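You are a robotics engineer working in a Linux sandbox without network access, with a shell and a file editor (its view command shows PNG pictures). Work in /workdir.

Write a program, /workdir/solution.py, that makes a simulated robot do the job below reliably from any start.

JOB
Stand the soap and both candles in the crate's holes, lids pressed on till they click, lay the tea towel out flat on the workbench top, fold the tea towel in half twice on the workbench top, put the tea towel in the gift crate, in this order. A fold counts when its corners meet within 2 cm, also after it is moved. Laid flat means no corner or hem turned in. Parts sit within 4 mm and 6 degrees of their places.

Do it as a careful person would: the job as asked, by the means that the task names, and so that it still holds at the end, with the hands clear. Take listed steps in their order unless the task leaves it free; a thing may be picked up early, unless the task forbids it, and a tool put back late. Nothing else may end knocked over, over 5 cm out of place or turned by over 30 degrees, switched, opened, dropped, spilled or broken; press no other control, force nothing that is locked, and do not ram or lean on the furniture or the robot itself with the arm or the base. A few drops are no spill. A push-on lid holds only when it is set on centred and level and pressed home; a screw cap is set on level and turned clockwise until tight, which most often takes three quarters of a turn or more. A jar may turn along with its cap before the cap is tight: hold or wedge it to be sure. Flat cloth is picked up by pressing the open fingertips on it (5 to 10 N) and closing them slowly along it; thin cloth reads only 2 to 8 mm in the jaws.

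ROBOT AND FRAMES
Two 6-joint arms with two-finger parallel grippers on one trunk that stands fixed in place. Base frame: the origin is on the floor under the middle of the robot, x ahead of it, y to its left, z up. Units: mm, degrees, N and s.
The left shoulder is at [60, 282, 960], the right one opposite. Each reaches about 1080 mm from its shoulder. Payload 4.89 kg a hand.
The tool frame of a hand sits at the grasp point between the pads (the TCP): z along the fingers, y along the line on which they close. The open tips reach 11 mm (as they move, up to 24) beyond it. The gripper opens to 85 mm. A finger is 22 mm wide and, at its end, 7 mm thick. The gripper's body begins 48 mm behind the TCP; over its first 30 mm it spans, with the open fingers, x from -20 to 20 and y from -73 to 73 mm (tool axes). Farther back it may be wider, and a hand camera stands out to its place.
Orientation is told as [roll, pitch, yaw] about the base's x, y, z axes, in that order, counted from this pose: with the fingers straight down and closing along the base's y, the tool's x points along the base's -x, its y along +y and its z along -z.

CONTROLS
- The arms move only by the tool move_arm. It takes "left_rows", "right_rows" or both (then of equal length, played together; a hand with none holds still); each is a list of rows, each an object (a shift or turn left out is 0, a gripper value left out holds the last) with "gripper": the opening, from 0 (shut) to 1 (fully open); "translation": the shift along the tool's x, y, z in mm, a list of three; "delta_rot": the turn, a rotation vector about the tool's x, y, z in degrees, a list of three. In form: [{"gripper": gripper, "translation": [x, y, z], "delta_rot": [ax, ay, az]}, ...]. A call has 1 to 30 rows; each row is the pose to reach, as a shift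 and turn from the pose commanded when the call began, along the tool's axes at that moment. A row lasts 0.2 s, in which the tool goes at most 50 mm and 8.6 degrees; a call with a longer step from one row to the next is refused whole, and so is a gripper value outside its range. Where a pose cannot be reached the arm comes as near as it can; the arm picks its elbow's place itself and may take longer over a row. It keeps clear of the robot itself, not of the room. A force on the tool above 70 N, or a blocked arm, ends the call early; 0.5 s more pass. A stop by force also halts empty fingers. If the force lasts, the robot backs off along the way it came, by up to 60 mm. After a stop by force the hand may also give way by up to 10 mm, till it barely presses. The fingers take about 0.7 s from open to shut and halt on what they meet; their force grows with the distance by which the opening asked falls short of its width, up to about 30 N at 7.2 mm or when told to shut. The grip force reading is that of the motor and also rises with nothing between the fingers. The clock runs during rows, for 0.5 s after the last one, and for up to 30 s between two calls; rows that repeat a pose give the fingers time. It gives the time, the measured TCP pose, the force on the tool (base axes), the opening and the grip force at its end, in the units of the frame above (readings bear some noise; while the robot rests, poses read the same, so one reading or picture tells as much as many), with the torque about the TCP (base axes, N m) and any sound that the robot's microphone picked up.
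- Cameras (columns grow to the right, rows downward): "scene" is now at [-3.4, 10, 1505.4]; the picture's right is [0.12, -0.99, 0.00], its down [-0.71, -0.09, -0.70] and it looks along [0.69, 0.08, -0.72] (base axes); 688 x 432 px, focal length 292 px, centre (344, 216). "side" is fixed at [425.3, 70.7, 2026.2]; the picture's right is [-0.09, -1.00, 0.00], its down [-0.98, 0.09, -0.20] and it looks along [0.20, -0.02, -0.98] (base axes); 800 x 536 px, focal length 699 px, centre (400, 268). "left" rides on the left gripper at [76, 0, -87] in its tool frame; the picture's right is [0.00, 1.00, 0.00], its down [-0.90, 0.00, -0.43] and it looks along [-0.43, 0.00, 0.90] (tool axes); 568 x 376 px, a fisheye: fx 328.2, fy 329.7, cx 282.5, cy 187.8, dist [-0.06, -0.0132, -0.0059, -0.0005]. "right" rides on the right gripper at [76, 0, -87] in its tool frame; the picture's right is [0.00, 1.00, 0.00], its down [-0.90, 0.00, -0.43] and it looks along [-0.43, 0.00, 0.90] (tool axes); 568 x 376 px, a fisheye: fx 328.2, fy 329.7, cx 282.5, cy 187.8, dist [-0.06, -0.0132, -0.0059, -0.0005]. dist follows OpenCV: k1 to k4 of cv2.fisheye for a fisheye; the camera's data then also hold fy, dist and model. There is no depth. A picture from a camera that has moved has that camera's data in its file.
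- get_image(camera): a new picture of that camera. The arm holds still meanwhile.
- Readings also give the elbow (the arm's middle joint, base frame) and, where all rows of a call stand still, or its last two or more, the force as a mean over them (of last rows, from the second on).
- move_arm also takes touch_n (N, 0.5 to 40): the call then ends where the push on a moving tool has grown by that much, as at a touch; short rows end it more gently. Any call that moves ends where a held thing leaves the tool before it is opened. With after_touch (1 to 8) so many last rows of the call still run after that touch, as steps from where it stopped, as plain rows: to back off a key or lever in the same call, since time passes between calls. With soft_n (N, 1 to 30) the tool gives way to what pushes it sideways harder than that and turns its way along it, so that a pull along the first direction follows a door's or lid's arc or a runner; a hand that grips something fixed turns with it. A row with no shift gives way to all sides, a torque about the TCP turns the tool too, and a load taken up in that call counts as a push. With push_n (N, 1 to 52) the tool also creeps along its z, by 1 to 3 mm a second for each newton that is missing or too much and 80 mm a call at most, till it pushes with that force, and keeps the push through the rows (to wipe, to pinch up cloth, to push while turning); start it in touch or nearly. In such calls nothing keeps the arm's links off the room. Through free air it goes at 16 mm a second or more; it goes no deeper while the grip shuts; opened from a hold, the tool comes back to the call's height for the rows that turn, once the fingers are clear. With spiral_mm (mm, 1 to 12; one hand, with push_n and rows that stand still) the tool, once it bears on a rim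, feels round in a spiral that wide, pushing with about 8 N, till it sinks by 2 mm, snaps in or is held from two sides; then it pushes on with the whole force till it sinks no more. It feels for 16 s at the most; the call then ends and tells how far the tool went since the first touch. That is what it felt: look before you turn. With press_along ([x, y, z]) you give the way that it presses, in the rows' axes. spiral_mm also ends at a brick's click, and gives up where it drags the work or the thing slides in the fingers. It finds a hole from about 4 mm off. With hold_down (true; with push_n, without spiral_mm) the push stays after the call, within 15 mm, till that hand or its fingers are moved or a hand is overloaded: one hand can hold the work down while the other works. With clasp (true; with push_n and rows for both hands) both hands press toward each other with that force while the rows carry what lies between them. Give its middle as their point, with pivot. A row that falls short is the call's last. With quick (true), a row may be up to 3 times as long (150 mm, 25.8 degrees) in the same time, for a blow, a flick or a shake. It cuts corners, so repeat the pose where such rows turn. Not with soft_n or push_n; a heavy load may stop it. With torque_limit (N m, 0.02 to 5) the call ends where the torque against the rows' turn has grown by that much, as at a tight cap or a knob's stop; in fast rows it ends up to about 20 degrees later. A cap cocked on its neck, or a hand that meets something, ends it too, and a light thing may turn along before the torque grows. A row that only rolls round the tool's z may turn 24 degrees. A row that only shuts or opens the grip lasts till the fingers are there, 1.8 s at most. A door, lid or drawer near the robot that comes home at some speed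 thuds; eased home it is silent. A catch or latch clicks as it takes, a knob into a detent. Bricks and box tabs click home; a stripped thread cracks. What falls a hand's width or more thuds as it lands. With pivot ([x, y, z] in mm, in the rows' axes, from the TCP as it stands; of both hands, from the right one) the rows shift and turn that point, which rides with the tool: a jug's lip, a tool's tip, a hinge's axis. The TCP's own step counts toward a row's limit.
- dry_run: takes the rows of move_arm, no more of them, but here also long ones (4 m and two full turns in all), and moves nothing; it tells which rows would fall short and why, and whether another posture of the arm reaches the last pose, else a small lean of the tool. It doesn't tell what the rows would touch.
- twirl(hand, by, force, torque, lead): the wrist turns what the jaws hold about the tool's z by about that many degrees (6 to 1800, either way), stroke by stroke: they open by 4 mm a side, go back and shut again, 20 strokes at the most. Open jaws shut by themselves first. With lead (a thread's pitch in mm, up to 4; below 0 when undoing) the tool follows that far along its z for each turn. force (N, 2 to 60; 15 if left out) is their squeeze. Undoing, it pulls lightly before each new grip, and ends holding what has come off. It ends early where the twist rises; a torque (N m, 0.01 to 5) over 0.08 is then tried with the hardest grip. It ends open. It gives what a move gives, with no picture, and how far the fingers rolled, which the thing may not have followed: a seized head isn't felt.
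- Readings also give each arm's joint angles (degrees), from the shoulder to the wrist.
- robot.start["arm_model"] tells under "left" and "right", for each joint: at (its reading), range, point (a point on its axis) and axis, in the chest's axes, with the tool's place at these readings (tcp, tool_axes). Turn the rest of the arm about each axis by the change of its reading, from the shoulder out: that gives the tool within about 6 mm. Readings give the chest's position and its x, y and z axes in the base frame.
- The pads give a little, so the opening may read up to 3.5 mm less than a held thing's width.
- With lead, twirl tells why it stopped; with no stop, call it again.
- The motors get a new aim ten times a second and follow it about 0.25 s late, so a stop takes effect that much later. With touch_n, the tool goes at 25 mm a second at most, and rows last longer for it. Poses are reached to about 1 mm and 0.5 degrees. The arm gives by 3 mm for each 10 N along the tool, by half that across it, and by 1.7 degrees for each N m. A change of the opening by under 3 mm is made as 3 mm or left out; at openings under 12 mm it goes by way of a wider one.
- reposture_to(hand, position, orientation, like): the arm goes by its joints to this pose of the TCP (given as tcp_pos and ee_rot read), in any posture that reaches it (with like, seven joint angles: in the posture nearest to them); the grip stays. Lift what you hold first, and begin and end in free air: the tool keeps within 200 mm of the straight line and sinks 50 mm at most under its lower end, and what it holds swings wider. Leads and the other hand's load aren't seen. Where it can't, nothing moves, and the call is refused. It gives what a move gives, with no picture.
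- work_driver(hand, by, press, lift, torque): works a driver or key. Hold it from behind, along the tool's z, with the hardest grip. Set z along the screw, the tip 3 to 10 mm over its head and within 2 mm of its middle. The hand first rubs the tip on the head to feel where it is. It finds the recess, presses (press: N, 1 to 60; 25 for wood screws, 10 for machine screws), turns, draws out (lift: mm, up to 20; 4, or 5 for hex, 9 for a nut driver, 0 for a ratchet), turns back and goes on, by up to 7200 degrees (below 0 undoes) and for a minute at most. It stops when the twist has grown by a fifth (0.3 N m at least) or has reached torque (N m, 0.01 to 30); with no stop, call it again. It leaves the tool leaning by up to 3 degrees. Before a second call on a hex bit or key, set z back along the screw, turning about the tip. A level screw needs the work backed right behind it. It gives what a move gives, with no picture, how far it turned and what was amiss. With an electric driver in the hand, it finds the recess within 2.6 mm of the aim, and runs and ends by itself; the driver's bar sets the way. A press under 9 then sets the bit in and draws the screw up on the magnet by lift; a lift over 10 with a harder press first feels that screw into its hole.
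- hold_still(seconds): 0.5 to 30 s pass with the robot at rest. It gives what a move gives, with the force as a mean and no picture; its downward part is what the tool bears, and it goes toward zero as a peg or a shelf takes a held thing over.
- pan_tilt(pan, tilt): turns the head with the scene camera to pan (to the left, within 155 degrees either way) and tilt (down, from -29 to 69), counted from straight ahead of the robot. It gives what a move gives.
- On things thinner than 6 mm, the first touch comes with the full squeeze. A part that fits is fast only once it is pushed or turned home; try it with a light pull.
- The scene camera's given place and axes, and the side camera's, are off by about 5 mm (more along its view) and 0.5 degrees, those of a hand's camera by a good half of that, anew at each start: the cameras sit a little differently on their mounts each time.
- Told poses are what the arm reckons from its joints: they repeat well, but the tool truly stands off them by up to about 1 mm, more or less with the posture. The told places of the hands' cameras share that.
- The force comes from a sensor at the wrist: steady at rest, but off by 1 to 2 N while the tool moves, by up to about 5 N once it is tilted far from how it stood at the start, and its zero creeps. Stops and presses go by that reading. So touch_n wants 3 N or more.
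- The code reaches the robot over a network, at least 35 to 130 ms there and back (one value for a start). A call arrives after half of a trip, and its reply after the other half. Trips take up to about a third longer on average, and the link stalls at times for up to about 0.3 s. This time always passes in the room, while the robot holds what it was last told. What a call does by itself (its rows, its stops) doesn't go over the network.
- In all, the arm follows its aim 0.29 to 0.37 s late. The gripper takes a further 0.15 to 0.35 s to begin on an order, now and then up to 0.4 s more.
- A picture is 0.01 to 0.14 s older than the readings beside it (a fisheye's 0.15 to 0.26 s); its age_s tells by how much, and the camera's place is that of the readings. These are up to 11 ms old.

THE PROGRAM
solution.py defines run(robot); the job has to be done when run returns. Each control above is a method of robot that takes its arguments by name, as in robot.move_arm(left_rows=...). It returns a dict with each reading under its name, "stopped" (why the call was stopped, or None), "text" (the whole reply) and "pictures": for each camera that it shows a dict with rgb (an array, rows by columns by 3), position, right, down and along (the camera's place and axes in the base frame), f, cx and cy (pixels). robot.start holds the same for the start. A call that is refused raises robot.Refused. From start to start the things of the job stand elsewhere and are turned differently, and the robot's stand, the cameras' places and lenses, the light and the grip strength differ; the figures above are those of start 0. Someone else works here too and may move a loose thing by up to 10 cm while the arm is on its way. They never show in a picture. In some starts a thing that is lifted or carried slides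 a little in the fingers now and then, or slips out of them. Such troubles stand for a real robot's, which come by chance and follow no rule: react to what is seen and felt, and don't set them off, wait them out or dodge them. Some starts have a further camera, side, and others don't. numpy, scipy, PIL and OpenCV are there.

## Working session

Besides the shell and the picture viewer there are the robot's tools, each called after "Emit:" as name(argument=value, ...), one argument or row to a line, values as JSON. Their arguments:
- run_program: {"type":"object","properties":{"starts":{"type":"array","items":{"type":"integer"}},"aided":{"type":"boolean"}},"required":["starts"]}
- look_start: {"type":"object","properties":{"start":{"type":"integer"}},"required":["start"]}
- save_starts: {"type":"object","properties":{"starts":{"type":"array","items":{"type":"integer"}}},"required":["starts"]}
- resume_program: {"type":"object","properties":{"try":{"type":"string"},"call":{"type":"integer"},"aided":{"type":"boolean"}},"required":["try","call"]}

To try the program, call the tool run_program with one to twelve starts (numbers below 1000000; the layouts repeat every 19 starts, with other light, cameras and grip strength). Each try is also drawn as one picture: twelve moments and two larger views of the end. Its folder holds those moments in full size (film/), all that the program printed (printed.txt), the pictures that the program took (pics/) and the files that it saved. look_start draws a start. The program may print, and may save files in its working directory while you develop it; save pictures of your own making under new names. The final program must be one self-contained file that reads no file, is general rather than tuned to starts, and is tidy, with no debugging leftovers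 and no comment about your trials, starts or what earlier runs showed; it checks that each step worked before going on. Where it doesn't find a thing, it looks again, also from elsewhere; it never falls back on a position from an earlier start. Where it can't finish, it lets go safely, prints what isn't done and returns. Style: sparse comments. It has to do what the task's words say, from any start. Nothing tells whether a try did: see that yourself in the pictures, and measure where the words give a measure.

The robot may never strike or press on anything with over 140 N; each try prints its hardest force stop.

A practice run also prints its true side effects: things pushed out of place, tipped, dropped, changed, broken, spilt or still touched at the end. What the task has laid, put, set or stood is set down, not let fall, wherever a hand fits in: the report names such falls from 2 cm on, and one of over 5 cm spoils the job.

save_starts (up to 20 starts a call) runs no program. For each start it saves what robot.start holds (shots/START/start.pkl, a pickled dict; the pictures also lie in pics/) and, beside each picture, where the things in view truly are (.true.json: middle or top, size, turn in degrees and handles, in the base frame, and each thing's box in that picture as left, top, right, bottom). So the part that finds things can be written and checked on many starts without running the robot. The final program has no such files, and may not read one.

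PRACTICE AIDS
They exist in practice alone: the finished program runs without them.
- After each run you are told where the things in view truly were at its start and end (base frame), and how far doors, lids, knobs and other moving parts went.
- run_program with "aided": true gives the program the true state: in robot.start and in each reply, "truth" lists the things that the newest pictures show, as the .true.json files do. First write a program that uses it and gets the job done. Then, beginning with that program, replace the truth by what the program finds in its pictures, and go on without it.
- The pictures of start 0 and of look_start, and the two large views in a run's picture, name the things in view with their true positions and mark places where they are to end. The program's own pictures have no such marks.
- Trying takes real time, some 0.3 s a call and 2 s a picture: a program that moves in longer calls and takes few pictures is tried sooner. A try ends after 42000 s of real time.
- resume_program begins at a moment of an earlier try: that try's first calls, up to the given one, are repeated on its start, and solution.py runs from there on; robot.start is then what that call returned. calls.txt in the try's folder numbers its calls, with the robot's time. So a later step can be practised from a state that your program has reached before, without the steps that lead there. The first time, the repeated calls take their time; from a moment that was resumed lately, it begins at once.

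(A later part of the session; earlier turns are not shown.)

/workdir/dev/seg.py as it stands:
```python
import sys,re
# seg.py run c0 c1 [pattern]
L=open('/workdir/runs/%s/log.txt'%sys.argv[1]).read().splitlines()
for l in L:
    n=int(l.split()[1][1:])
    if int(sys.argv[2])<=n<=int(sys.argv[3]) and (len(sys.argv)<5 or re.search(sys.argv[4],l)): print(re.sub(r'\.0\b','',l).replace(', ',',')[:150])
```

```bash
cd /workdir; python3 dev/seg.py 052_start28 190 256 'TW|line'; echo; python3 dev/seg.py 052_start27 676 700 'TW|line'; echo; python3 dev/seg.py 055_start35 276 308 'TW|line|slack';echo; python3 dev/seg.py 055_start25 195 218 'TW|line|slack'; echo; python3 dev/seg.py 055_start31 243 293 'TW|line|slack'
```

```text
437 c194 TW survey [[342,76,1],[336,548,13],[14,546,3],[16,72,1]] 1 13
437 c194 line 0 (180,0) (10,-10) (36,35,(20,-10))
459 c203 TW pinch [[344,94,1],[340,524,13],[18,528,3],[18,90,1]] 0.9 22
467 c206 TW hung [[336,172,29],[336,184,25],[18,170,20],[20,156,23]] 0.1 256
476 c209 TW down [[344,258,1],[324,272,1],[14,260,1],[16,256,5]] 0.5 26
490 c215 TW survey [[344,258,1],[324,272,1],[14,260,1],[16,256,5]] 0.5 10
508 c224 TW survey [[300,256,1],[280,272,1],[-26,260,-11],[-28,256,1]] 0.5 6
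508 c224 line 90 (0,0) (0,0) (0,-10,(0,0))
529 c232 TW stood [[300,256,1],[280,272,1],[4,266,36],[10,264,39]] 0.5 39
532 c234 TW pinch [[292,256,1],[274,272,1],[10,266,34],[12,264,39]] 0.5 39
537 c236 TW hung [[292,256,1],[274,272,1],[128,266,142],[128,264,150]] 0.3 150
541 c238 TW down [[298,258,1],[278,272,0],[264,270,36],[264,268,43]] 0.2 43
556 c244 TW survey [[302,256,1],[282,272,1],[300,264,10],[312,262,1]] 0.3 19
587 c256 TW survey [[54,488,1],[72,472,1],[54,480,9],[44,484,1]] 0.3 19

1588 c679 TW survey [[14,104,1],[10,573,1],[336,581,1],[338,105,1]] 1 8
1588 c679 line -179 (0,180) (-10,10) (36,35,(-10,20))
1607 c688 TW pinch [[18,120,1],[14,550,1],[338,559,1],[342,126,1]] 0.9 18
1616 c691 TW hung [[10,155,31],[24,177,24],[338,161,20],[312,165,25]] 0.1 256
1626 c694 TW down [[12,256,3],[18,257,1],[342,260,6],[322,262,3]] 0.5 23
1639 c700 TW survey [[12,256,3],[18,257,1],[342,259,6],[322,262,3]] 0.5 19

598 c277 TW survey [[12,598,1],[8,126,2],[336,118,5],[339,592,6]] 1 7
598 c277 line 179 (0,180) (-30,20) (12,35,(-30,30))
624 c286 TW pinch [[10,576,1],[16,150,2],[344,146,5],[338,570,6]] 0.9 22
635 c289 slack 9.4 [[2.5,0,-2.6],[-3.3,-1.6,0.5]] [1.9,1.9]
635 c290 TW hung [[14,144,19],[37,138,39],[325,130,20],[335,148,23]] 0.1 252
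644 c293 TW down [[4,264,3],[45,276,3],[323,252,13],[333,262,1]] 0.5 24
657 c299 TW survey [[4,264,3],[45,276,3],[323,254,13],[333,262,1]] 0.5 26
676 c308 TW survey [[10,264,3],[51,276,3],[330,252,13],[339,260,1]] 0.5 27

408 c196 TW survey [[11,586,1],[18,116,3],[343,114,2],[337,590,1]] 1 7
408 c196 line 0 (180,0) (10,-10) (36,35,(20,-10))
431 c205 TW pinch [[12,564,1],[19,138,3],[344,134,2],[338,568,1]] 0.9 17
441 c208 slack 4.5 [[-6.3,0.8,3.4],[2.8,-2.2,0.1]] [2.3,2.3]
441 c209 TW hung [[20,128,20],[40,120,40],[331,136,30],[335,136,22]] 0.1 255
451 c212 TW down [[12,258,7],[41,272,3],[335,260,4],[338,256,1]] 0.5 27
465 c218 TW survey [[12,258,8],[41,270,5],[334,262,4],[337,258,1]] 0.5 26

560 c244 TW survey [[340,584,2],[334,108,1],[10,114,1],[14,586,1]] 1 6
560 c244 line 0 (180,0) (10,-10) (36,35,(20,-10))
584 c253 TW pinch [[342,560,2],[316,126,1],[-4,158,1],[16,564,1]] 0.9 18
594 c256 slack 4.3 [[-2.5,0.9,1.8],[4.3,-1.5,-0.1]] [2.4,2]
594 c257 TW hung [[332,160,21],[316,134,28],[-2,124,44],[14,150,22]] 0.1 254
604 c260 TW down [[338,260,1],[320,256,2],[-2,278,1],[12,264,4]] 0.5 25
618 c266 TW survey [[338,260,1],[320,256,2],[-2,278,1],[12,264,4]] 0.5 22
637 c275 TW survey [[342,260,1],[324,256,3],[0,278,1],[14,264,5]] 0.5 19
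656 c284 TW survey [[342,260,1],[326,256,3],[0,278,1],[14,264,5]] 0.5 18
674 c293 TW survey [[342,260,1],[326,256,3],[0,278,1],[14,264,5]] 0.5 18
```

```bash
cd /workdir; ls; wc -l src/*.py; cat dev/full.sh; cat dev/mk.sh; cat src/a_geom.py src/b_motion.py
```

```text
__pycache__
dev
pics
runs
shots
solution.py
src
start0
viz
    86 src/a_geom.py
   310 src/b_motion.py
   165 src/c_camera.py
   318 src/d_sight.py
   477 src/e_parts.py
   276 src/f_cloth.py
   426 src/g_towel.py
   310 src/h_fold.py
    76 src/z_main.py
  2444 total
#!/bin/bash
# full build with logging: full.sh [extra.py]
cd /workdir; cat $(ls src/[a-z]_*.py) dev/exp_common.py > solution.py
echo 'Arms=XArms; run=guarded(run)' >> solution.py; [ -n "$1" ] && cat $1 >> solution.py; python3 -m py_compile solution.py; date
#!/bin/bash
# experiment build: mk.sh < body
cd /workdir; cat $(ls src/[a-y]_*.py) dev/exp_common.py - > solution.py; python3 -m py_compile solution.py; date
import contextlib
import copy
import dataclasses
import itertools
import math

import cv2
import numpy as np
from scipy import ndimage, optimize
from scipy.spatial.transform import Rotation

HANDS = ("left", "right")
SIDE = {"left": 1.0, "right": -1.0}
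OTHER = {"left": "right", "right": "left"}
UP = np.array([0.0, 0.0, 1.0])
FINGERS_DOWN = np.diag([-1.0, 1.0, -1.0])
FULL_GAP = 85.0
GRIP = 20.0
BENCH_TOP = 740.0
TIME_LIMIT = 1150.0
CAMERA_AT = np.array([76.0, 0.0, -87.0])
CAMERA_AXIS = np.array([-0.4307, 0.0, 0.9025])


class Trouble(Exception):
    """A step did not work."""


def unit(v):
    v = np.asarray(v, float)
    return v / max(np.linalg.norm(v), 1e-9)


def dist(a, b):
    return float(np.linalg.norm(np.asarray(a, float) - np.asarray(b, float)))


def heading(deg):
    return np.array([math.cos(math.radians(deg)), math.sin(math.radians(deg))])


def bearing(v):
    return math.degrees(math.atan2(v[1], v[0]))


def wrap(deg, period=360.0):
    return (deg + period / 2) % period - period / 2


def normal(v):
    return np.array([-v[1], v[0]])


def at(xy, z):
    return np.array([xy[0], xy[1], z], float)


def turned(axis, deg):
    return Rotation.from_rotvec(unit(axis) * math.radians(deg)).as_matrix()


def tool(yaw=0.0, pitch=0.0, roll=0.0):
    """Fingers down; pitch swings them toward heading(yaw), roll to the left of it."""
    return Rotation.from_euler("ZYX", [yaw, -pitch, roll], degrees=True).as_matrix() @ FINGERS_DOWN


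def stood_up(r):
    """The nearest turn of the hand with the fingers straight down."""
    axis = np.cross(r[:, 2], -UP)
    return turned(axis, math.degrees(math.atan2(np.linalg.norm(axis), -r[2, 2]))) @ r


def angle_between(r0, r1):
    return math.degrees(math.acos(np.clip((np.trace(r0.T @ r1) - 1) / 2, -1, 1)))


def tip_reach(gap):
    """How far the fingertips stand beyond the TCP at an opening."""
    return 24.0 - 57.0 * (1 - math.sqrt(1 - (max(gap / 2 - 5.5, 0) / 57.0) ** 2))


def tips_on(point, r, gap):
    """The TCP at which the lowest edge of the fingertips lies on a point."""
    return np.asarray(point, float) - tip_reach(gap) * r[:, 2] + 11 * r[:, 0] * np.clip(r[2, 0] / 0.15, -1, 1)


# ---------------------------------------------------------------- arms

def arm_posture(hand, p, r):
    """For one or many poses: spheres that cover the arm, elbow up; the wrist's roll; whether it gets there."""
    s = SIDE[hand]
    x, y, z = np.moveaxis(r, -1, 0)
    wrist = p - 242.0 * z
    base = np.array([60.0, 420.0 * s, 960.0]) + 0 * wrist
    d = wrist - base
    rho = np.hypot(d[..., :1], d[..., 1:2])
    phi = np.arctan2(d[..., 1:2], d[..., :1]) + s * np.arcsin(134.5 / np.maximum(rho, 135))
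    ahead = np.concatenate([np.cos(phi), np.sin(phi), 0 * phi], -1)
    out = s * np.cross(UP, ahead)
    link = s * np.cross(z, out)
    size = np.linalg.norm(link, axis=-1, keepdims=True)
    link = link / np.maximum(size, 1e-6)
    knuckle = wrist - 100.0 * link
    run, rise = ((knuckle - base) * ahead).sum(-1, keepdims=True), (knuckle - base)[..., 2:]
    c = (run ** 2 + rise ** 2 - 425.0 ** 2 - 392.2 ** 2) / (2 * 425.0 * 392.2)
    lift = np.arctan2(rise, run) + np.arctan2(392.2 * np.sqrt(np.maximum(1 - c ** 2, 0)), 425.0 + 392.2 * c)
    elbow = base + 425.0 * (np.cos(lift) * ahead + np.sin(lift) * UP)
    spin = np.degrees(np.arctan2((np.cross(x, link) * z).sum(-1), -(link * x).sum(-1)))
    links = [(base - 138 * out, elbow - 138 * out, 62, 9), (elbow - 158 * out, elbow - 7 * out, 65, 4),
             (elbow - 7 * out, knuckle + 127 * out, 45, 14), (knuckle + 148 * out, knuckle, 53, 6),
             (knuckle - 15 * link, wrist, 48, 5), (wrist - 15 * z, p - 130 * z, 46, 5),
             (p - 92 * z - 40 * y, p - 92 * z + 40 * y, 32, 5), (p - 62 * z - 52 * y, p - 62 * z + 52 * y, 21, 8),
             (p - 108 * z + 40 * x, p - 100 * z + 84 * x, 25, 4)]
    centres = np.concatenate([np.linspace(a, b, n, axis=-2) for a, b, _, n in links], -2)
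    radii = np.concatenate([np.full(n, float(radius)) for _, _, radius, n in links])
    reached = ((rho > 170) & (size > 0.25) & (c > -0.9) & (c < 0.95))[..., 0] & (abs(spin) < 168)
    return centres, radii, spin, reached


def apart(centres, radii, others):
    """Least distance between two arms, from the middle of the forearms on."""
    centres, radii, others = centres[..., 19:, :], radii[19:], others[19:]
    squares = ((centres ** 2).sum(-1)[..., None] + (others ** 2).sum(-1) - 2 * centres @ others.T).clip(0)
    return (np.sqrt(squares) - radii[:, None] - radii).min((-1, -2)) - 15


class Bench:
    """The workbench and the furniture around it, as boxes along the base's axes."""

    DEPTH, WIDTH = 459.0, 1180.0

    def __init__(self, front, right, top):
        self.front, self.right, self.top = front, right, top
        self.back, self.left = front + self.DEPTH, right + self.WIDTH
        self.ledge = front + 368
        f, r, l, z = front, right, self.left, top
        self.boxes = np.array([
            [f - 8, r - 10, z - 40, f + 600, l + 10, z],
            [f - 54, r - 900, 0, f + 600, r - 25, 2200],
            [f - 85, r - 900, 0, f, r - 150, 2200],
            [f - 50, l + 12, 0, f + 600, l + 130, 2400],
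            [f + 368, r + 125, z, f + 600, l - 125, z + 115],
            [f + 390, r, z, f + 600, l, z + 230],
            [f + 420, r, z, f + 600, l, 2400],
            [f + 288, r + 80, z + 505, f + 600, l - 80, z + 900]])
        self.loose = []

    def gap(self, centres, radii):
        squares = np.inf
        for box in self.boxes:
            outside = np.maximum(np.maximum(box[:3] - centres, centres - box[3:]), 0)
            squares = np.minimum(squares, np.einsum("...i,...i", outside, outside))
        gaps = np.sqrt(squares)
        low = centres[..., 2] < self.top + 180
        for solid in self.loose if low.any() else ():
            gaps[low] = np.minimum(gaps[low], solid.gap(centres[low]))
        return (gaps - radii).min(-1)


class Arms:
    """Moves the hands to poses in the base frame and keeps the arms off the furniture."""

    def __init__(self, robot):
        self.robot = robot
        self.state = robot.start
        self.bench = None
        self.mounts = {}
        self.clicks = 0

    def call(self, name, **arguments):
        try:
            self.state = getattr(self.robot, name)(**arguments)
        except self.robot.Refused as refusal:
            raise Trouble(f"{name} was refused: {refusal}") from refusal
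        self.clicks += any(sound in str(self.state.get("heard")) for sound in ("snap", "click"))
        return self.state

    def pos(self, hand):
        return np.array(self.state[hand + "_tcp_pos"], float)

    def rot(self, hand):
        return Rotation.from_euler("xyz", self.state[hand + "_ee_rot"], degrees=True).as_matrix() @ FINGERS_DOWN

    def pose(self, hand):
        return self.pos(hand), self.rot(hand)

    def gap(self, hand):
        return float(self.state[hand + "_finger_gap"])

    def force(self, hand):
        return np.array(self.state[hand + "_wrist_force"], float)

    def room(self, hand, p, r, other=None):
        """For one or many poses: the arm's distance from the furniture, and from the other arm at its pose."""
        centres, radii, _, reached = arm_posture(hand, p, r)
        least = self.bench.gap(centres, radii)
        if other is not None:
            least = np.minimum(least, apart(centres, radii, arm_posture(OTHER[hand], *other[:2])[0]))
        return np.where(reached, least, -1000.0)

    def clearance(self, poses):
        return min(float(self.room(hand, np.asarray(p, float), r, poses.get(OTHER[hand], self.pose(OTHER[hand]))))
                   for hand, (p, r, *_) in poses.items())

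    def plan(self, waypoints, step=45.0, swing=8.0, start=None):
        """Rows of poses through waypoints, each a dict of hand: (position, rotation[, gap])."""
        hands = {hand for w in waypoints for hand in w}
        now = {hand: (start[hand][:2] if start and hand in start else self.pose(hand)) for hand in hands}
        rows = []
        for w in waypoints:
            legs = {}
            for hand in hands:
                p0, r0 = now[hand]
                p1, r1, *gap = w.get(hand, now[hand])
                legs[hand] = (p0, np.asarray(p1, float), r0, *self.swing_and_spin(hand, p0, r0, p1, r1), gap)
                now[hand] = (np.asarray(p1, float), r1)
            n = max(max(dist(p0, p1) / step, math.hypot(np.linalg.norm(lean), spin) / swing)
                    for p0, p1, _, lean, spin, _ in legs.values())
            n = max(1, math.ceil(n))
            for f in np.arange(1, n + 1) / n:
                rows.append({hand: (p0 + f * (p1 - p0),
                                    Rotation.from_rotvec(f * lean, degrees=True).as_matrix() @ r0
                                    @ turned(UP, f * spin), *gap)
                             for hand, (p0, p1, r0, lean, spin, gap) in legs.items()})
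        return rows

    @staticmethod
    def swing_and_spin(hand, p0, r0, p1, r1):
        """Splits a turn into a lean of the fingers and a roll that stays in the wrist's range."""
        axis = np.cross(r0[:, 2], r1[:, 2])
        lean = unit(axis) * math.degrees(math.atan2(np.linalg.norm(axis), r0[:, 2] @ r1[:, 2]))
        rest = (Rotation.from_rotvec(lean, degrees=True).as_matrix() @ r0).T @ r1
        spin = math.degrees(math.atan2(rest[1, 0], rest[0, 0]))
        needed = arm_posture(hand, np.asarray(p1, float), r1)[2] - arm_posture(hand, p0, r0)[2]
        return lean, spin + 360 * round((needed - spin) / 360)

    def bend(self, rows, free_end=False):
        """Leans and turns the hands about their fingertips, as little as keeps the arms clear; None if nothing does."""
        start = {hand: self.pose(hand) for hand in rows[0]}
        rows = [dict(row) for row in (start, *rows) for _ in range(2)]
        for hand in sorted(start, reverse=True):
            others = [self.pose(OTHER[hand]) if len(start) == 1 else row["right"] if hand == "left" else None
                      for row in rows]
            least = min(11.0, self.clearance({hand: start[hand]}) - 1)
            if not free_end:
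                least = min(least, max(self.room(hand, *rows[-1][hand][:2], others[-1]) - 1, 0.0))
            for beam in (100, 900):
                path = self.lean_along(hand, [row[hand] for row in rows], others, least, beam, free_end)
                if path:
                    break
            else:
                return None
            for row, pose in zip(rows, path):
                row[hand] = (*pose, *row[hand][2:])
        return [row for last, row in zip([start, *rows], rows)
                if any(dist(last[hand][0], row[hand][0]) + angle_between(last[hand][1], row[hand][1]) > 0.1
                       for hand in row)] or rows[-1:]

    def lean_along(self, hand, poses, others, least, beam, free_end):
        """The cheapest walk over a lattice of leans and turns, a step at the most from pose to pose."""
        shape, spacing = (15, 15, 7), np.array([8.0, 8.0, 15.0])
        cells = np.indices(shape).reshape(3, -1).T - np.array(shape) // 2
        turns = (Rotation.from_rotvec(cells * spacing * [1, 1, 0], degrees=True)
                 * Rotation.from_rotvec(cells * spacing * [0, 0, 1], degrees=True)).as_matrix()
        effort = np.linalg.norm(cells * spacing, axis=1)
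        change = 14.0 * abs(np.indices((3, 3, 3)) - 1).sum(0)

        def leaned(pose, k):
            r = turns[k] @ pose[1]
            return pose[0] + GRIP * (pose[1][:, 2] - r[..., 2]), r

        totals = [np.where(effort == 0, 0.0, 1e9)]
        for pose, other in zip(poses, others):
            cost = effort + ndimage.grey_erosion(totals[-1].reshape(shape), structure=-change, mode="nearest").ravel()
            tried = np.argsort(cost)[:min(beam, (cost < 1e9).sum())]
            room = self.room(hand, *leaned(pose, tried), other)
            if not (room >= least).any():
                return None
            totals.append(np.full(len(cells), 1e9))
            totals[-1][tried] = np.where(room >= least, cost[tried] + 3 * (25 - room.clip(0, 25)), 1e9)
        k = np.argmin(totals[-1] if free_end else effort)
        if totals[-1][k] >= 1e9:
            return None
        path = []
        for pose, total in zip(poses[::-1], totals[-2::-1]):
            path.append(leaned(pose, k))
            steps = abs(cells - cells[k])
            k = np.argmin(np.where(steps.max(1) <= 1, total + 14.0 * steps.sum(1), np.inf))
        return path[::-1]

    def play(self, rows, **options):
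        """Plays rows of poses; returns why they were stopped, if they were."""
        for first in range(0, len(rows), 30):
            arguments = {}
            for hand in rows[0]:
                p0, r0 = self.pose(hand)
                arguments[hand + "_rows"] = []
                for row in rows[first:first + 30]:
                    p, r, *gap = row[hand]
                    entry = {"translation": (r0.T @ (p - p0)).tolist(),
                             "delta_rot": Rotation.from_matrix(r0.T @ r).as_rotvec(degrees=True).tolist()}
                    if gap:
                        entry["gripper"] = min(1.0, gap[0] / FULL_GAP)
                    arguments[hand + "_rows"].append(entry)
            stopped = self.call("move_arm", **arguments, **options)["stopped"]
            if stopped:
                return stopped
            last = rows[first:first + 30][-1]
            if "push_n" not in options and any(dist(self.pos(hand), pose[0]) > 15 for hand, pose in last.items()):
                LOG("SHORT", [(self.pos(hand) - pose[0]).round().tolist() for hand, pose in last.items()], self.state["text"][-300:].replace("\n", " "))
                return "the arm fell short"
        return None

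    def is_clear(self, rows, margin):
        ends = [self.clearance(poses) for poses in ({hand: self.pose(hand) for hand in rows[0]}, rows[-1])]
        least = min(margin, ends[0] - 1, max(ends[1] - 1, 0.0))
        return all(self.clearance(row) >= least for row in rows)

    def move(self, *waypoints, step=45.0, swing=8.0, settle=0, **options):
        rows = self.plan(waypoints, step, swing)
        if not self.is_clear(rows, 2.0):
            raise Trouble("the way is not clear")
        return self.play(rows + rows[-1:] * settle, **options)

    def route(self, goal, step=45.0):
        """Rows through free air to the poses, if need be by way of the open space over the bench's front."""
        bench = self.bench
        detours = [[]]
        for back, height, upright in ((130, 200, False), (130, 260, True), (20, 300, True), (-90, 330, True)):
            legs = []
            for poses in ({hand: self.pose(hand) for hand in goal}, goal):
                legs.append({hand: ([min(p[0], bench.front + back), max(p[1], bench.right + 130) if upright else p[1],
                                     max(p[2], bench.top + height)], stood_up(r) if upright else r)
                             for hand, (p, r, *_) in poses.items()})
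            detours += [legs[:1], legs[1:], legs]
        for margin in (16.0, 9.0):
            for detour in detours:
                rows = self.plan([*detour, goal], step)
                if self.is_clear(rows, margin):
                    return rows
        for detour in detours[0], detours[3]:
            rows = self.bend(self.plan([*detour, goal], step)) if self.clearance(goal) > 0 else None
            if rows is not None:
                return self.plan(rows, step)
        return None

    def travel(self, goal, step=45.0, settle=0):
        rows = self.route(goal, step)
        if rows is None:
            raise Trouble("no clear way was found")
        stopped = self.play(rows + rows[-1:] * settle)
        if stopped:
            raise Trouble(stopped)

    def lower(self, hand, by, touch, step=4.0, **options):
        """Straight down, till the hand meets something; tells whether it did."""
        p, r = self.pose(hand)
        return self.play(self.plan([{hand: (p - by * UP, r)}], step), touch_n=touch, **options) is not None

    def press(self, hand, force, rows=6, **options):
        self.call("move_arm", **{hand + "_rows": [{}] * rows}, push_n=force,
                  press_along=(self.rot(hand).T @ -UP).tolist(), **options)

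    def rise(self, hand, by, step=30.0):
        """Up, and toward the robot where the ledge is in the way."""
        p, r = self.pose(hand)
        for back in (0.0, 0.3, 0.7):
            rows = self.plan([{hand: (p + [-back * by, 0, by], r)}], step)
            if self.is_clear(rows, 2.0) and self.clearance(rows[-1]) > 0:
                return self.play(rows)
        return self.play(self.plan([{hand: (p - by * r[:, 2], r)}], step))

    def fingers(self, gaps, **options):
        """Plays finger openings, a list for each hand, with the hands where they are."""
        return self.call("move_arm", **{hand + "_rows": [{"gripper": min(1.0, float(g) / FULL_GAP)} for g in gs]
                                        for hand, gs in gaps.items()}, **options)["stopped"]

    def shot(self, camera):
        data = self.robot.get_image(camera=camera)["pictures"][camera]
        return Shot(data, {hand: self.pose(hand) for hand in HANDS}, {hand: self.gap(hand) for hand in HANDS},
                    camera if camera in HANDS else None, self.mounts.get(camera))

    def look(self, hand, target, away, yaw=0.0, spread=45, gap=FULL_GAP, side=UP):
        """A picture of a point from that far away, from as nearly that side as the room allows."""
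        sight = turned([0, 1, 0], 13 if gap < 40 else 0) @ CAMERA_AXIS
        turns = [(tool(yaw + dy, pitch, roll), abs(dy)) for dy in range(-spread, spread + 1, 15)
                 for pitch in (-22, -11, -2, 8, 18, 28) for roll in (0, -12, 12, -24, 24, -36, 36)]
        turns.sort(key=lambda turn: math.degrees(math.acos(-0.999 * unit(side) @ turn[0] @ sight)) + 0.3 * turn[1])
        for r, _ in turns:
            p = np.asarray(target, float) - r @ (CAMERA_AT + away * sight)
            if self.clearance({hand: (p, r)}) > 16 and self.route({hand: (p, r)}) is not None:
                self.travel({hand: (p, r, gap)}, settle=3 if abs(gap - self.gap(hand)) < 5 else 5)
                return self.shot(hand)
        return None
```

```bash
cd /workdir; cat src/f_cloth.py
```

```text
# ---------------------------------------------------------------- seeing the towel

TOWEL_LONG, TOWEL_SHORT = 478.0, 326.0
STRIPES = (17.5, 31.5)


class Corner:
    """A point of the outline. At a true corner, hem and edge lead along the short and the long side, straight for a run."""

    def __init__(self, tip, inward, hem=None, edge=None, run=0.0):
        self.tip, self.inward, self.hem, self.edge = tip, inward, hem, edge
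        self.true, self.run = hem is not None, run

    def pinches(self):
        """The ways to pinch it, the better one first: the spot, where the cloth leads from it, and the opening."""
        across = [(self.tip + 38 * self.inward, self.inward, 55.0)]
        return [(self.tip + 18 * self.edge + 31 * self.hem, self.edge, 42.0)] + across if self.true else across


class Cloth:
    """The towel as one picture shows it on the bench."""

    def __init__(self, shot, bench):
        self.extent = (bench.front - 30, bench.right - 20), (bench.back, bench.left - 180), bench.top + 1
        view = self.view = TopView(shot, *self.extent)
        lean = (shot.origin[0] - view.x) / (shot.origin[2] - view.z)
        past_ledge = view.x + np.maximum(85 * lean, 115 * lean)
        self.seen = (view.seen & (view.x > bench.front + 5) & (view.y > bench.right + 4)
                     & (past_ledge < bench.ledge - 3) & (view.x < bench.back - 35))
        logs = view.logs(0.9)
        r, g, b = np.moveaxis(logs, -1, 0)
        self.light = logs.mean(2)
        self.mask = self.segment(g - b, r - g)
        self.found = self.mask is not None
        self.outline, self.corners = np.zeros((0, 2)), []
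        if not self.found:
            return
        self.red = (r - g) - np.median((r - g)[self.mask])
        self.area = float((self.mask & self.seen).sum())
        self.points = view.place(np.argwhere(self.mask)[::7])
        self.middle = self.points.mean(0)
        contour = max(cv2.findContours(self.mask.astype(np.uint8), cv2.RETR_EXTERNAL, cv2.CHAIN_APPROX_NONE)[0],
                      key=len)[:, 0, ::-1]
        self.trace(view.place(contour))
        self.corners = self.find_corners()

    def segment(self, yellow, red):
        """The towel is less yellow than the wood. The hands' cameras know it by its red print, the head's by its size."""
        if self.seen.sum() < 3000:
            return None
        lit = opened(self.seen & (self.light > np.median(self.light[self.seen]) - 0.9), 1)
        smooth = cv2.medianBlur(yellow, 5)
        ink = cv2.morphologyEx(np.where(lit, red - yellow, np.float32(9)), cv2.MORPH_TOPHAT, disc(12))
        printed = opened(~grown(~lit, 2) & (ink > 0.2), 1)
        if self.view.shot.hand is None:
            printed |= opened(lit & (smooth < np.percentile(smooth[lit], 8)), 4)
        if printed.sum() < 100:
            return None
        beside = lit & grown(printed, 4)
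        tan = smooth - local_mean(smooth, beside, 40)
        pale = opened(lit & (tan < 0.025), 2)
        seeds = 1 * ndimage.binary_propagation(pale & beside, mask=pale) + 2 * opened(lit & (tan > 0.17), 1)
        relief = np.where(lit, 60 + 400 * tan.clip(-0.1, 0.4), 255).astype(np.uint8)
        mask = lit & (cv2.watershed(np.dstack([relief] * 3), np.where(lit, seeds, 3).astype(np.int32)) == 1)
        for _ in range(2):
            core, wood = opened(mask, 3), lit & ~grown(opened(mask, 2), 4)
            if not core.any() or not wood.any():
                return None
            mask = lit & (yellow < 0.5 * (local_mean(yellow, core, 20) + local_mean(yellow, wood, 14)))
        mask = opened(closed(mask | printed, 2), 1)
        labels, _ = ndimage.label(mask | closed(opened(mask, 3), 24) & ~self.seen)
        mask = ndimage.binary_fill_holes(labels == np.argmax(np.bincount(labels[printed])))
        return mask if mask.sum() > 1500 else None

    def trace(self, contour):
        """Keeps the outline with a point every millimetre, and which of it is really seen."""
        smooth = ndimage.gaussian_filter1d(contour, 1.0, axis=0, mode="wrap")
        loop = np.vstack([smooth, smooth[:1]])
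        run = np.concatenate([[0], np.cumsum(np.linalg.norm(np.diff(loop, axis=0), axis=1))])
        self.outline = np.column_stack([np.interp(np.arange(0, run[-1], 1.0), run, loop[:, k]) for k in (0, 1)])
        self.real = self.view.sample(grown(~self.seen, 2), self.outline) < 0.5

    def print_middle(self):
        return self.view.place(np.argwhere(self.mask & (self.red > 0.5 * self.red[self.mask].max())).mean(0))

    def covers(self, xy):
        return self.view.sample(self.mask, xy) > 0.5

    def along(self, i, first, last):
        return (i + np.arange(first, last, 1 if last > first else -1)) % len(self.outline)

    def straight_run(self, i, way):
        """How far the outline goes on from its point i without a kink or bend."""
        path = self.outline[self.along(i, way * 6, way * min(640, len(self.outline) // 2))]
        if len(path) < 40:
            return 0.0
        steps = path[24:] - path[:-24]
        course = np.unwrap(np.arctan2(steps[:, 1], steps[:, 0]))
        kink = np.concatenate([np.zeros(min(16, len(course))), abs(course[16:] - course[:-16])])
        bad = (abs(course - np.median(course[:40])) > 0.5) | (kink > 0.33)
        return dist(self.outline[i], path[(np.argmax(bad) if bad.any() else len(course) - 1) + 16])

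    def stripe_score(self, tip, hem, edge):
        across = normal(hem) * np.sign(normal(hem) @ edge)
        offsets = np.arange(0, 46.0)
        skew = edge / max(edge @ across, 0.5)
        grid = tip + offsets[:, None, None] * skew + np.arange(5, 26.0, 2)[None, :, None] * hem
        profile = self.view.sample(np.where(self.mask, self.red, 0), grid).mean(1)
        best = 0.0
        for shift in np.arange(-4, 4.1, 1.0):
            for scale in (0.85, 1.0, 1.12):
                first, second, between, rim = np.interp(
                    shift + scale * np.array([*STRIPES, np.mean(STRIPES), 8.0]), offsets, profile)
                best = max(best, min(first, second) - max(between, rim))
        return best

    def find_corners(self):
        p = self.outline
        if len(p) < 150:
            return []
        a, b = np.roll(p, 20, 0) - p, np.roll(p, -20, 0) - p
        angle = np.degrees(abs(np.arctan2(a[:, 0] * b[:, 1] - a[:, 1] * b[:, 0], (a * b).sum(1))))
        angle[~self.covers(p + 0.3 * (a + b))] = 180
        corners = []
        for i in np.flatnonzero((angle < 125) & (angle == ndimage.minimum_filter1d(angle, 41, mode="wrap"))):
            if not self.real[self.along(i, -26, 26)].all():
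                continue
            sides = []
            for way in (1, -1):
                run = self.straight_run(i, way)
                middle, d = fit_line(p[self.along(i, way * 6, way * int(np.clip(run - 15, 28, 60)))])
                sides.append((middle, d * np.sign(d @ (middle - p[i])), run))
            (m1, d1, run1), (m2, d2, run2) = sides
            corner = Corner(p[i], unit(d1 + d2))
            if abs(d1 @ d2) < 0.45 and dist(crossing(m1, d1, m2, d2), p[i]) < 8:
                tip = crossing(m1, d1, m2, d2)
                one, two = self.stripe_score(tip, d1, d2), self.stripe_score(tip, d2, d1)
                if max(one, two) > 0.08:
                    corner = Corner(tip, unit(d1 + d2), *((d1, d2) if one > two else (d2, d1)), min(run1, run2, 120))
            corners.append(corner)
        return corners

    def end_toward(self, way, within=15):
        """The corner, or else the point of the outline, that lies farthest in a direction."""
        tip = self.outline[np.argmax(np.where(self.real, self.outline @ way, -1e9))]
        return self.corner_near(tip, within)

    def corner_near(self, xy, within):
        """The nearest true corner, or else the nearest point of the outline."""
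        near = [c for c in self.corners if c.true and dist(c.tip, xy) < within]
        tip = self.outline[np.argmin(np.linalg.norm(self.outline - xy, axis=1))]
        return min(near, key=lambda c: dist(c.tip, xy), default=self.rim_at(tip))

    def rim_at(self, tip):
        return Corner(tip, unit((self.points[np.linalg.norm(self.points - tip, axis=1) < 55] - tip).sum(0)))

    def edges_in(self, shot):
        """For the points of the outline that a later picture shows, whether there is still an edge, low or high."""
        out = normal((np.roll(self.outline, 5, 0) - np.roll(self.outline, -5, 0)).T).T
        out *= 1 if self.covers(self.outline - out).mean() > 0.5 else -1
        pairs = np.array([self.outline - out, self.outline + out])
        edge, shown = False, self.real & (pairs[1, :, 0] > self.view.low[0] + 33)
        for height in (0, 14):
            view = TopView(shot, *self.extent[:2], self.view.z + height)
            logs = view.logs(1.5)
            lit = view.seen & (logs[..., 1] > np.median(logs[..., 1][view.seen]) - 0.9)
            inside, outside = view.sample(logs[..., 1] - logs[..., 2], pairs)
            edge, shown = edge | (outside > inside + 0.07), shown & (view.sample(lit, pairs) > 0.99).all(0)
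        return edge[shown]

    def creased(self):
        """Whether a dark line runs across it, as along a flap that has fallen back."""
        light = ndimage.gaussian_filter1d(self.view.logs(1.0)[..., 0], 2.5, axis=1)
        dark = cv2.morphologyEx(light, cv2.MORPH_BLACKHAT, np.ones((11, 1), np.uint8))
        plain = ~(grown(self.red > 0.1, 7) | grown(~(self.mask & self.seen), 14))
        lines = (dark * plain).max(0)[plain.sum(0) > 60]
        LOG("creased", 1000 * np.percentile(lines, 60) if len(lines) else None)
        return len(lines) > 0 and np.percentile(lines, 60) > 0.035

    def reaches_back(self, x, y, width):
        """Whether its back edge runs level and beyond x, wherever it is seen over that width about y."""
        rows = abs(self.view.x[:, 0] - x - 7) < 45
        clear = self.seen & (self.light > np.median(self.light[self.mask]) - 1.0)
        beyond = self.mask[rows][:, clear[rows].all(0) & (abs(self.view.y[0] - y) < width / 2)].sum(0) - 38
        LOG("open", len(beyond), np.percentile(beyond, [3, 97]) if len(beyond) else 0)
        return len(beyond) > 150 and max(0, np.percentile(beyond, 97) - 35) <= np.percentile(beyond, 3)

    def tips(self, y):
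        """Where it reaches farthest to the front, on either side of y."""
        rim = self.outline[self.real]
        return {hand: rim[np.argmin(rim[:, 0] + 1000 * (SIDE[hand] * (rim[:, 1] - y) < 50))] for hand in HANDS}

    def upper_tip(self, tips):
        """Of two overlapping halves, the upper one's edge runs on past their notch as a faint dark line."""
        right, left = tips["right"], tips["left"]
        rim = self.outline[(self.outline[:, 1] >= right[1]) & (self.outline[:, 1] <= left[1])
                           & (self.outline[:, 0] < max(right[0], left[0]) + 120)]
        notch = max(rim, key=lambda p: (p - right) @ normal(right - left), default=right)
        dark = cv2.morphologyEx(self.view.logs(1.0)[..., 0], cv2.MORPH_BLACKHAT, disc(5)).clip(0, 0.06)
        dark[grown(self.red > 0.1, 2) | grown(~(self.mask & self.seen), 4)] = 0

        def score(tip):
            ways = [heading(bearing(notch - tip) + turn) for turn in range(-14, 15, 2)]
            lines = [notch + off * normal(way) + np.arange(10, 150, 2)[:, None] * way for way in ways for off in range(-8, 9, 2)]
            return self.view.sample(dark, lines).mean(1).max() - 1e-4 * tip[0]

        return max(HANDS, key=lambda hand: score(tips[hand]))


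class Frame:
    """The four straight sides that fit a cloth's outline; corners run front right, back right, back left, front left."""

    SIZES = (((317, 339), (469, 491)), ((324, 335), (235, 248)), ((158, 176), (235, 251)))

    def __init__(self, cloth):
        self.cloth = cloth
        seen = cloth.outline[cloth.real if cloth.real.sum() > 100 else slice(None)]
        corners = cv2.boxPoints(cv2.minAreaRect(cloth.outline.astype(np.float32))).astype(float)
        corners = np.array(sorted(corners, key=lambda c: bearing(c - corners.mean(0))))
        for reach in (22, 9, 4):
            lines = []
            for a, b in zip(corners, np.roll(corners, -1, 0)):
                way = unit(b - a)
                near = seen[(abs((seen - a) @ normal(way)) < reach) & (abs((seen - (a + b) / 2) @ way) < dist(a, b) / 2 - 12)]
                lines.append(fit_line(near) if len(near) > 0.3 * dist(a, b) + 2 else (a, way))
            corners = np.array([crossing(*lines[k - 1], *lines[k]) for k in range(4)])
        self.corners = corners
        self.sides = np.linalg.norm(np.roll(corners, -1, 0) - corners, axis=1)
        self.skew = abs(dist(corners[0], corners[2]) - dist(corners[1], corners[3]))
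        polygon = corners.astype(np.float32)
        self.stray = max(abs(cv2.pointPolygonTest(polygon, (float(x), float(y)), True)) for x, y in seen[::2])
        self.blunt = np.array([np.linalg.norm(seen - corner, axis=1).min() for corner in corners])

    def middle(self, side):
        """The middle of the right, back, left or front side."""
        return (self.corners[side] + self.corners[(side + 1) % 4]) / 2

    def yaw(self):
        """Which way it runs from right to left, going by its sides."""
        return bearing(self.middle(1) - self.middle(3)) + 90

    def fits(self, folds, slack):
        least, most = np.tile(np.transpose(self.SIZES[folds]), 2)
        return (least - slack < self.sides).all() and (self.sides < most + slack).all()

    def ears(self):
        """Which corners are turned in, if it is otherwise about flat."""
        return set(np.flatnonzero(self.blunt > 7.5)) if self.fits(0, 70) and self.blunt.max() < 60 else set()

    def shows(self, folds, slack=0.0):
        """Whether this is the towel folded that often, with no hem or corner turned in or standing out."""
        LOG("frame", self.corners[0] - [self.cloth.view.low[0] + 30, self.cloth.view.low[1] + 20], self.sides, "skew", self.skew, "stray", self.stray, "blunt", self.blunt)
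        return self.fits(folds, slack) and max(self.stray, *self.blunt, self.skew / 2.5) < 7.5 + slack


def hanging_end(shot, bench, grip):
    """The lowest point of the towel that hangs from a grip, seen against the wardrobe and the bench."""
    x, z = np.meshgrid(grip[0] + np.arange(-140, 140, 2.0), np.arange(bench.top + 6, grip[2] - 150, 2.0))
    points = np.dstack([x, np.full_like(x, grip[1]), z])
    uv = shot.pixels(points).astype(np.float32)
    ray = points - shot.origin
    reach = np.minimum((bench.right - 25 - grip[1]) / ray[..., 1], (bench.top - z) / np.minimum(ray[..., 2], -1e-6))
    behind = x + reach * ray[..., 0]
    seen = ((cv2.remap(shot.clear().astype(np.uint8), uv, None, cv2.INTER_NEAREST) > 0)
            & (behind > bench.front) & (behind < bench.ledge))
    _, g, b = np.moveaxis(np.log(cv2.blur(cv2.remap(shot.rgb, uv, None, cv2.INTER_LINEAR), (3, 3)) + 6.0), -1, 0)
    if seen.sum() < 3000:
        return None
    white, wood = np.percentile((g - b)[seen], [1.5, 70])
    labels, count = ndimage.label(opened(seen & (g - b < white + 0.45 * (wood - white)), 1))
    if not count or wood - white < 0.12:
        return None
    towel = points[labels == 1 + np.argmax(np.bincount(labels.ravel())[1:])]
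    return towel[np.argmin(towel[:, 2])]
```

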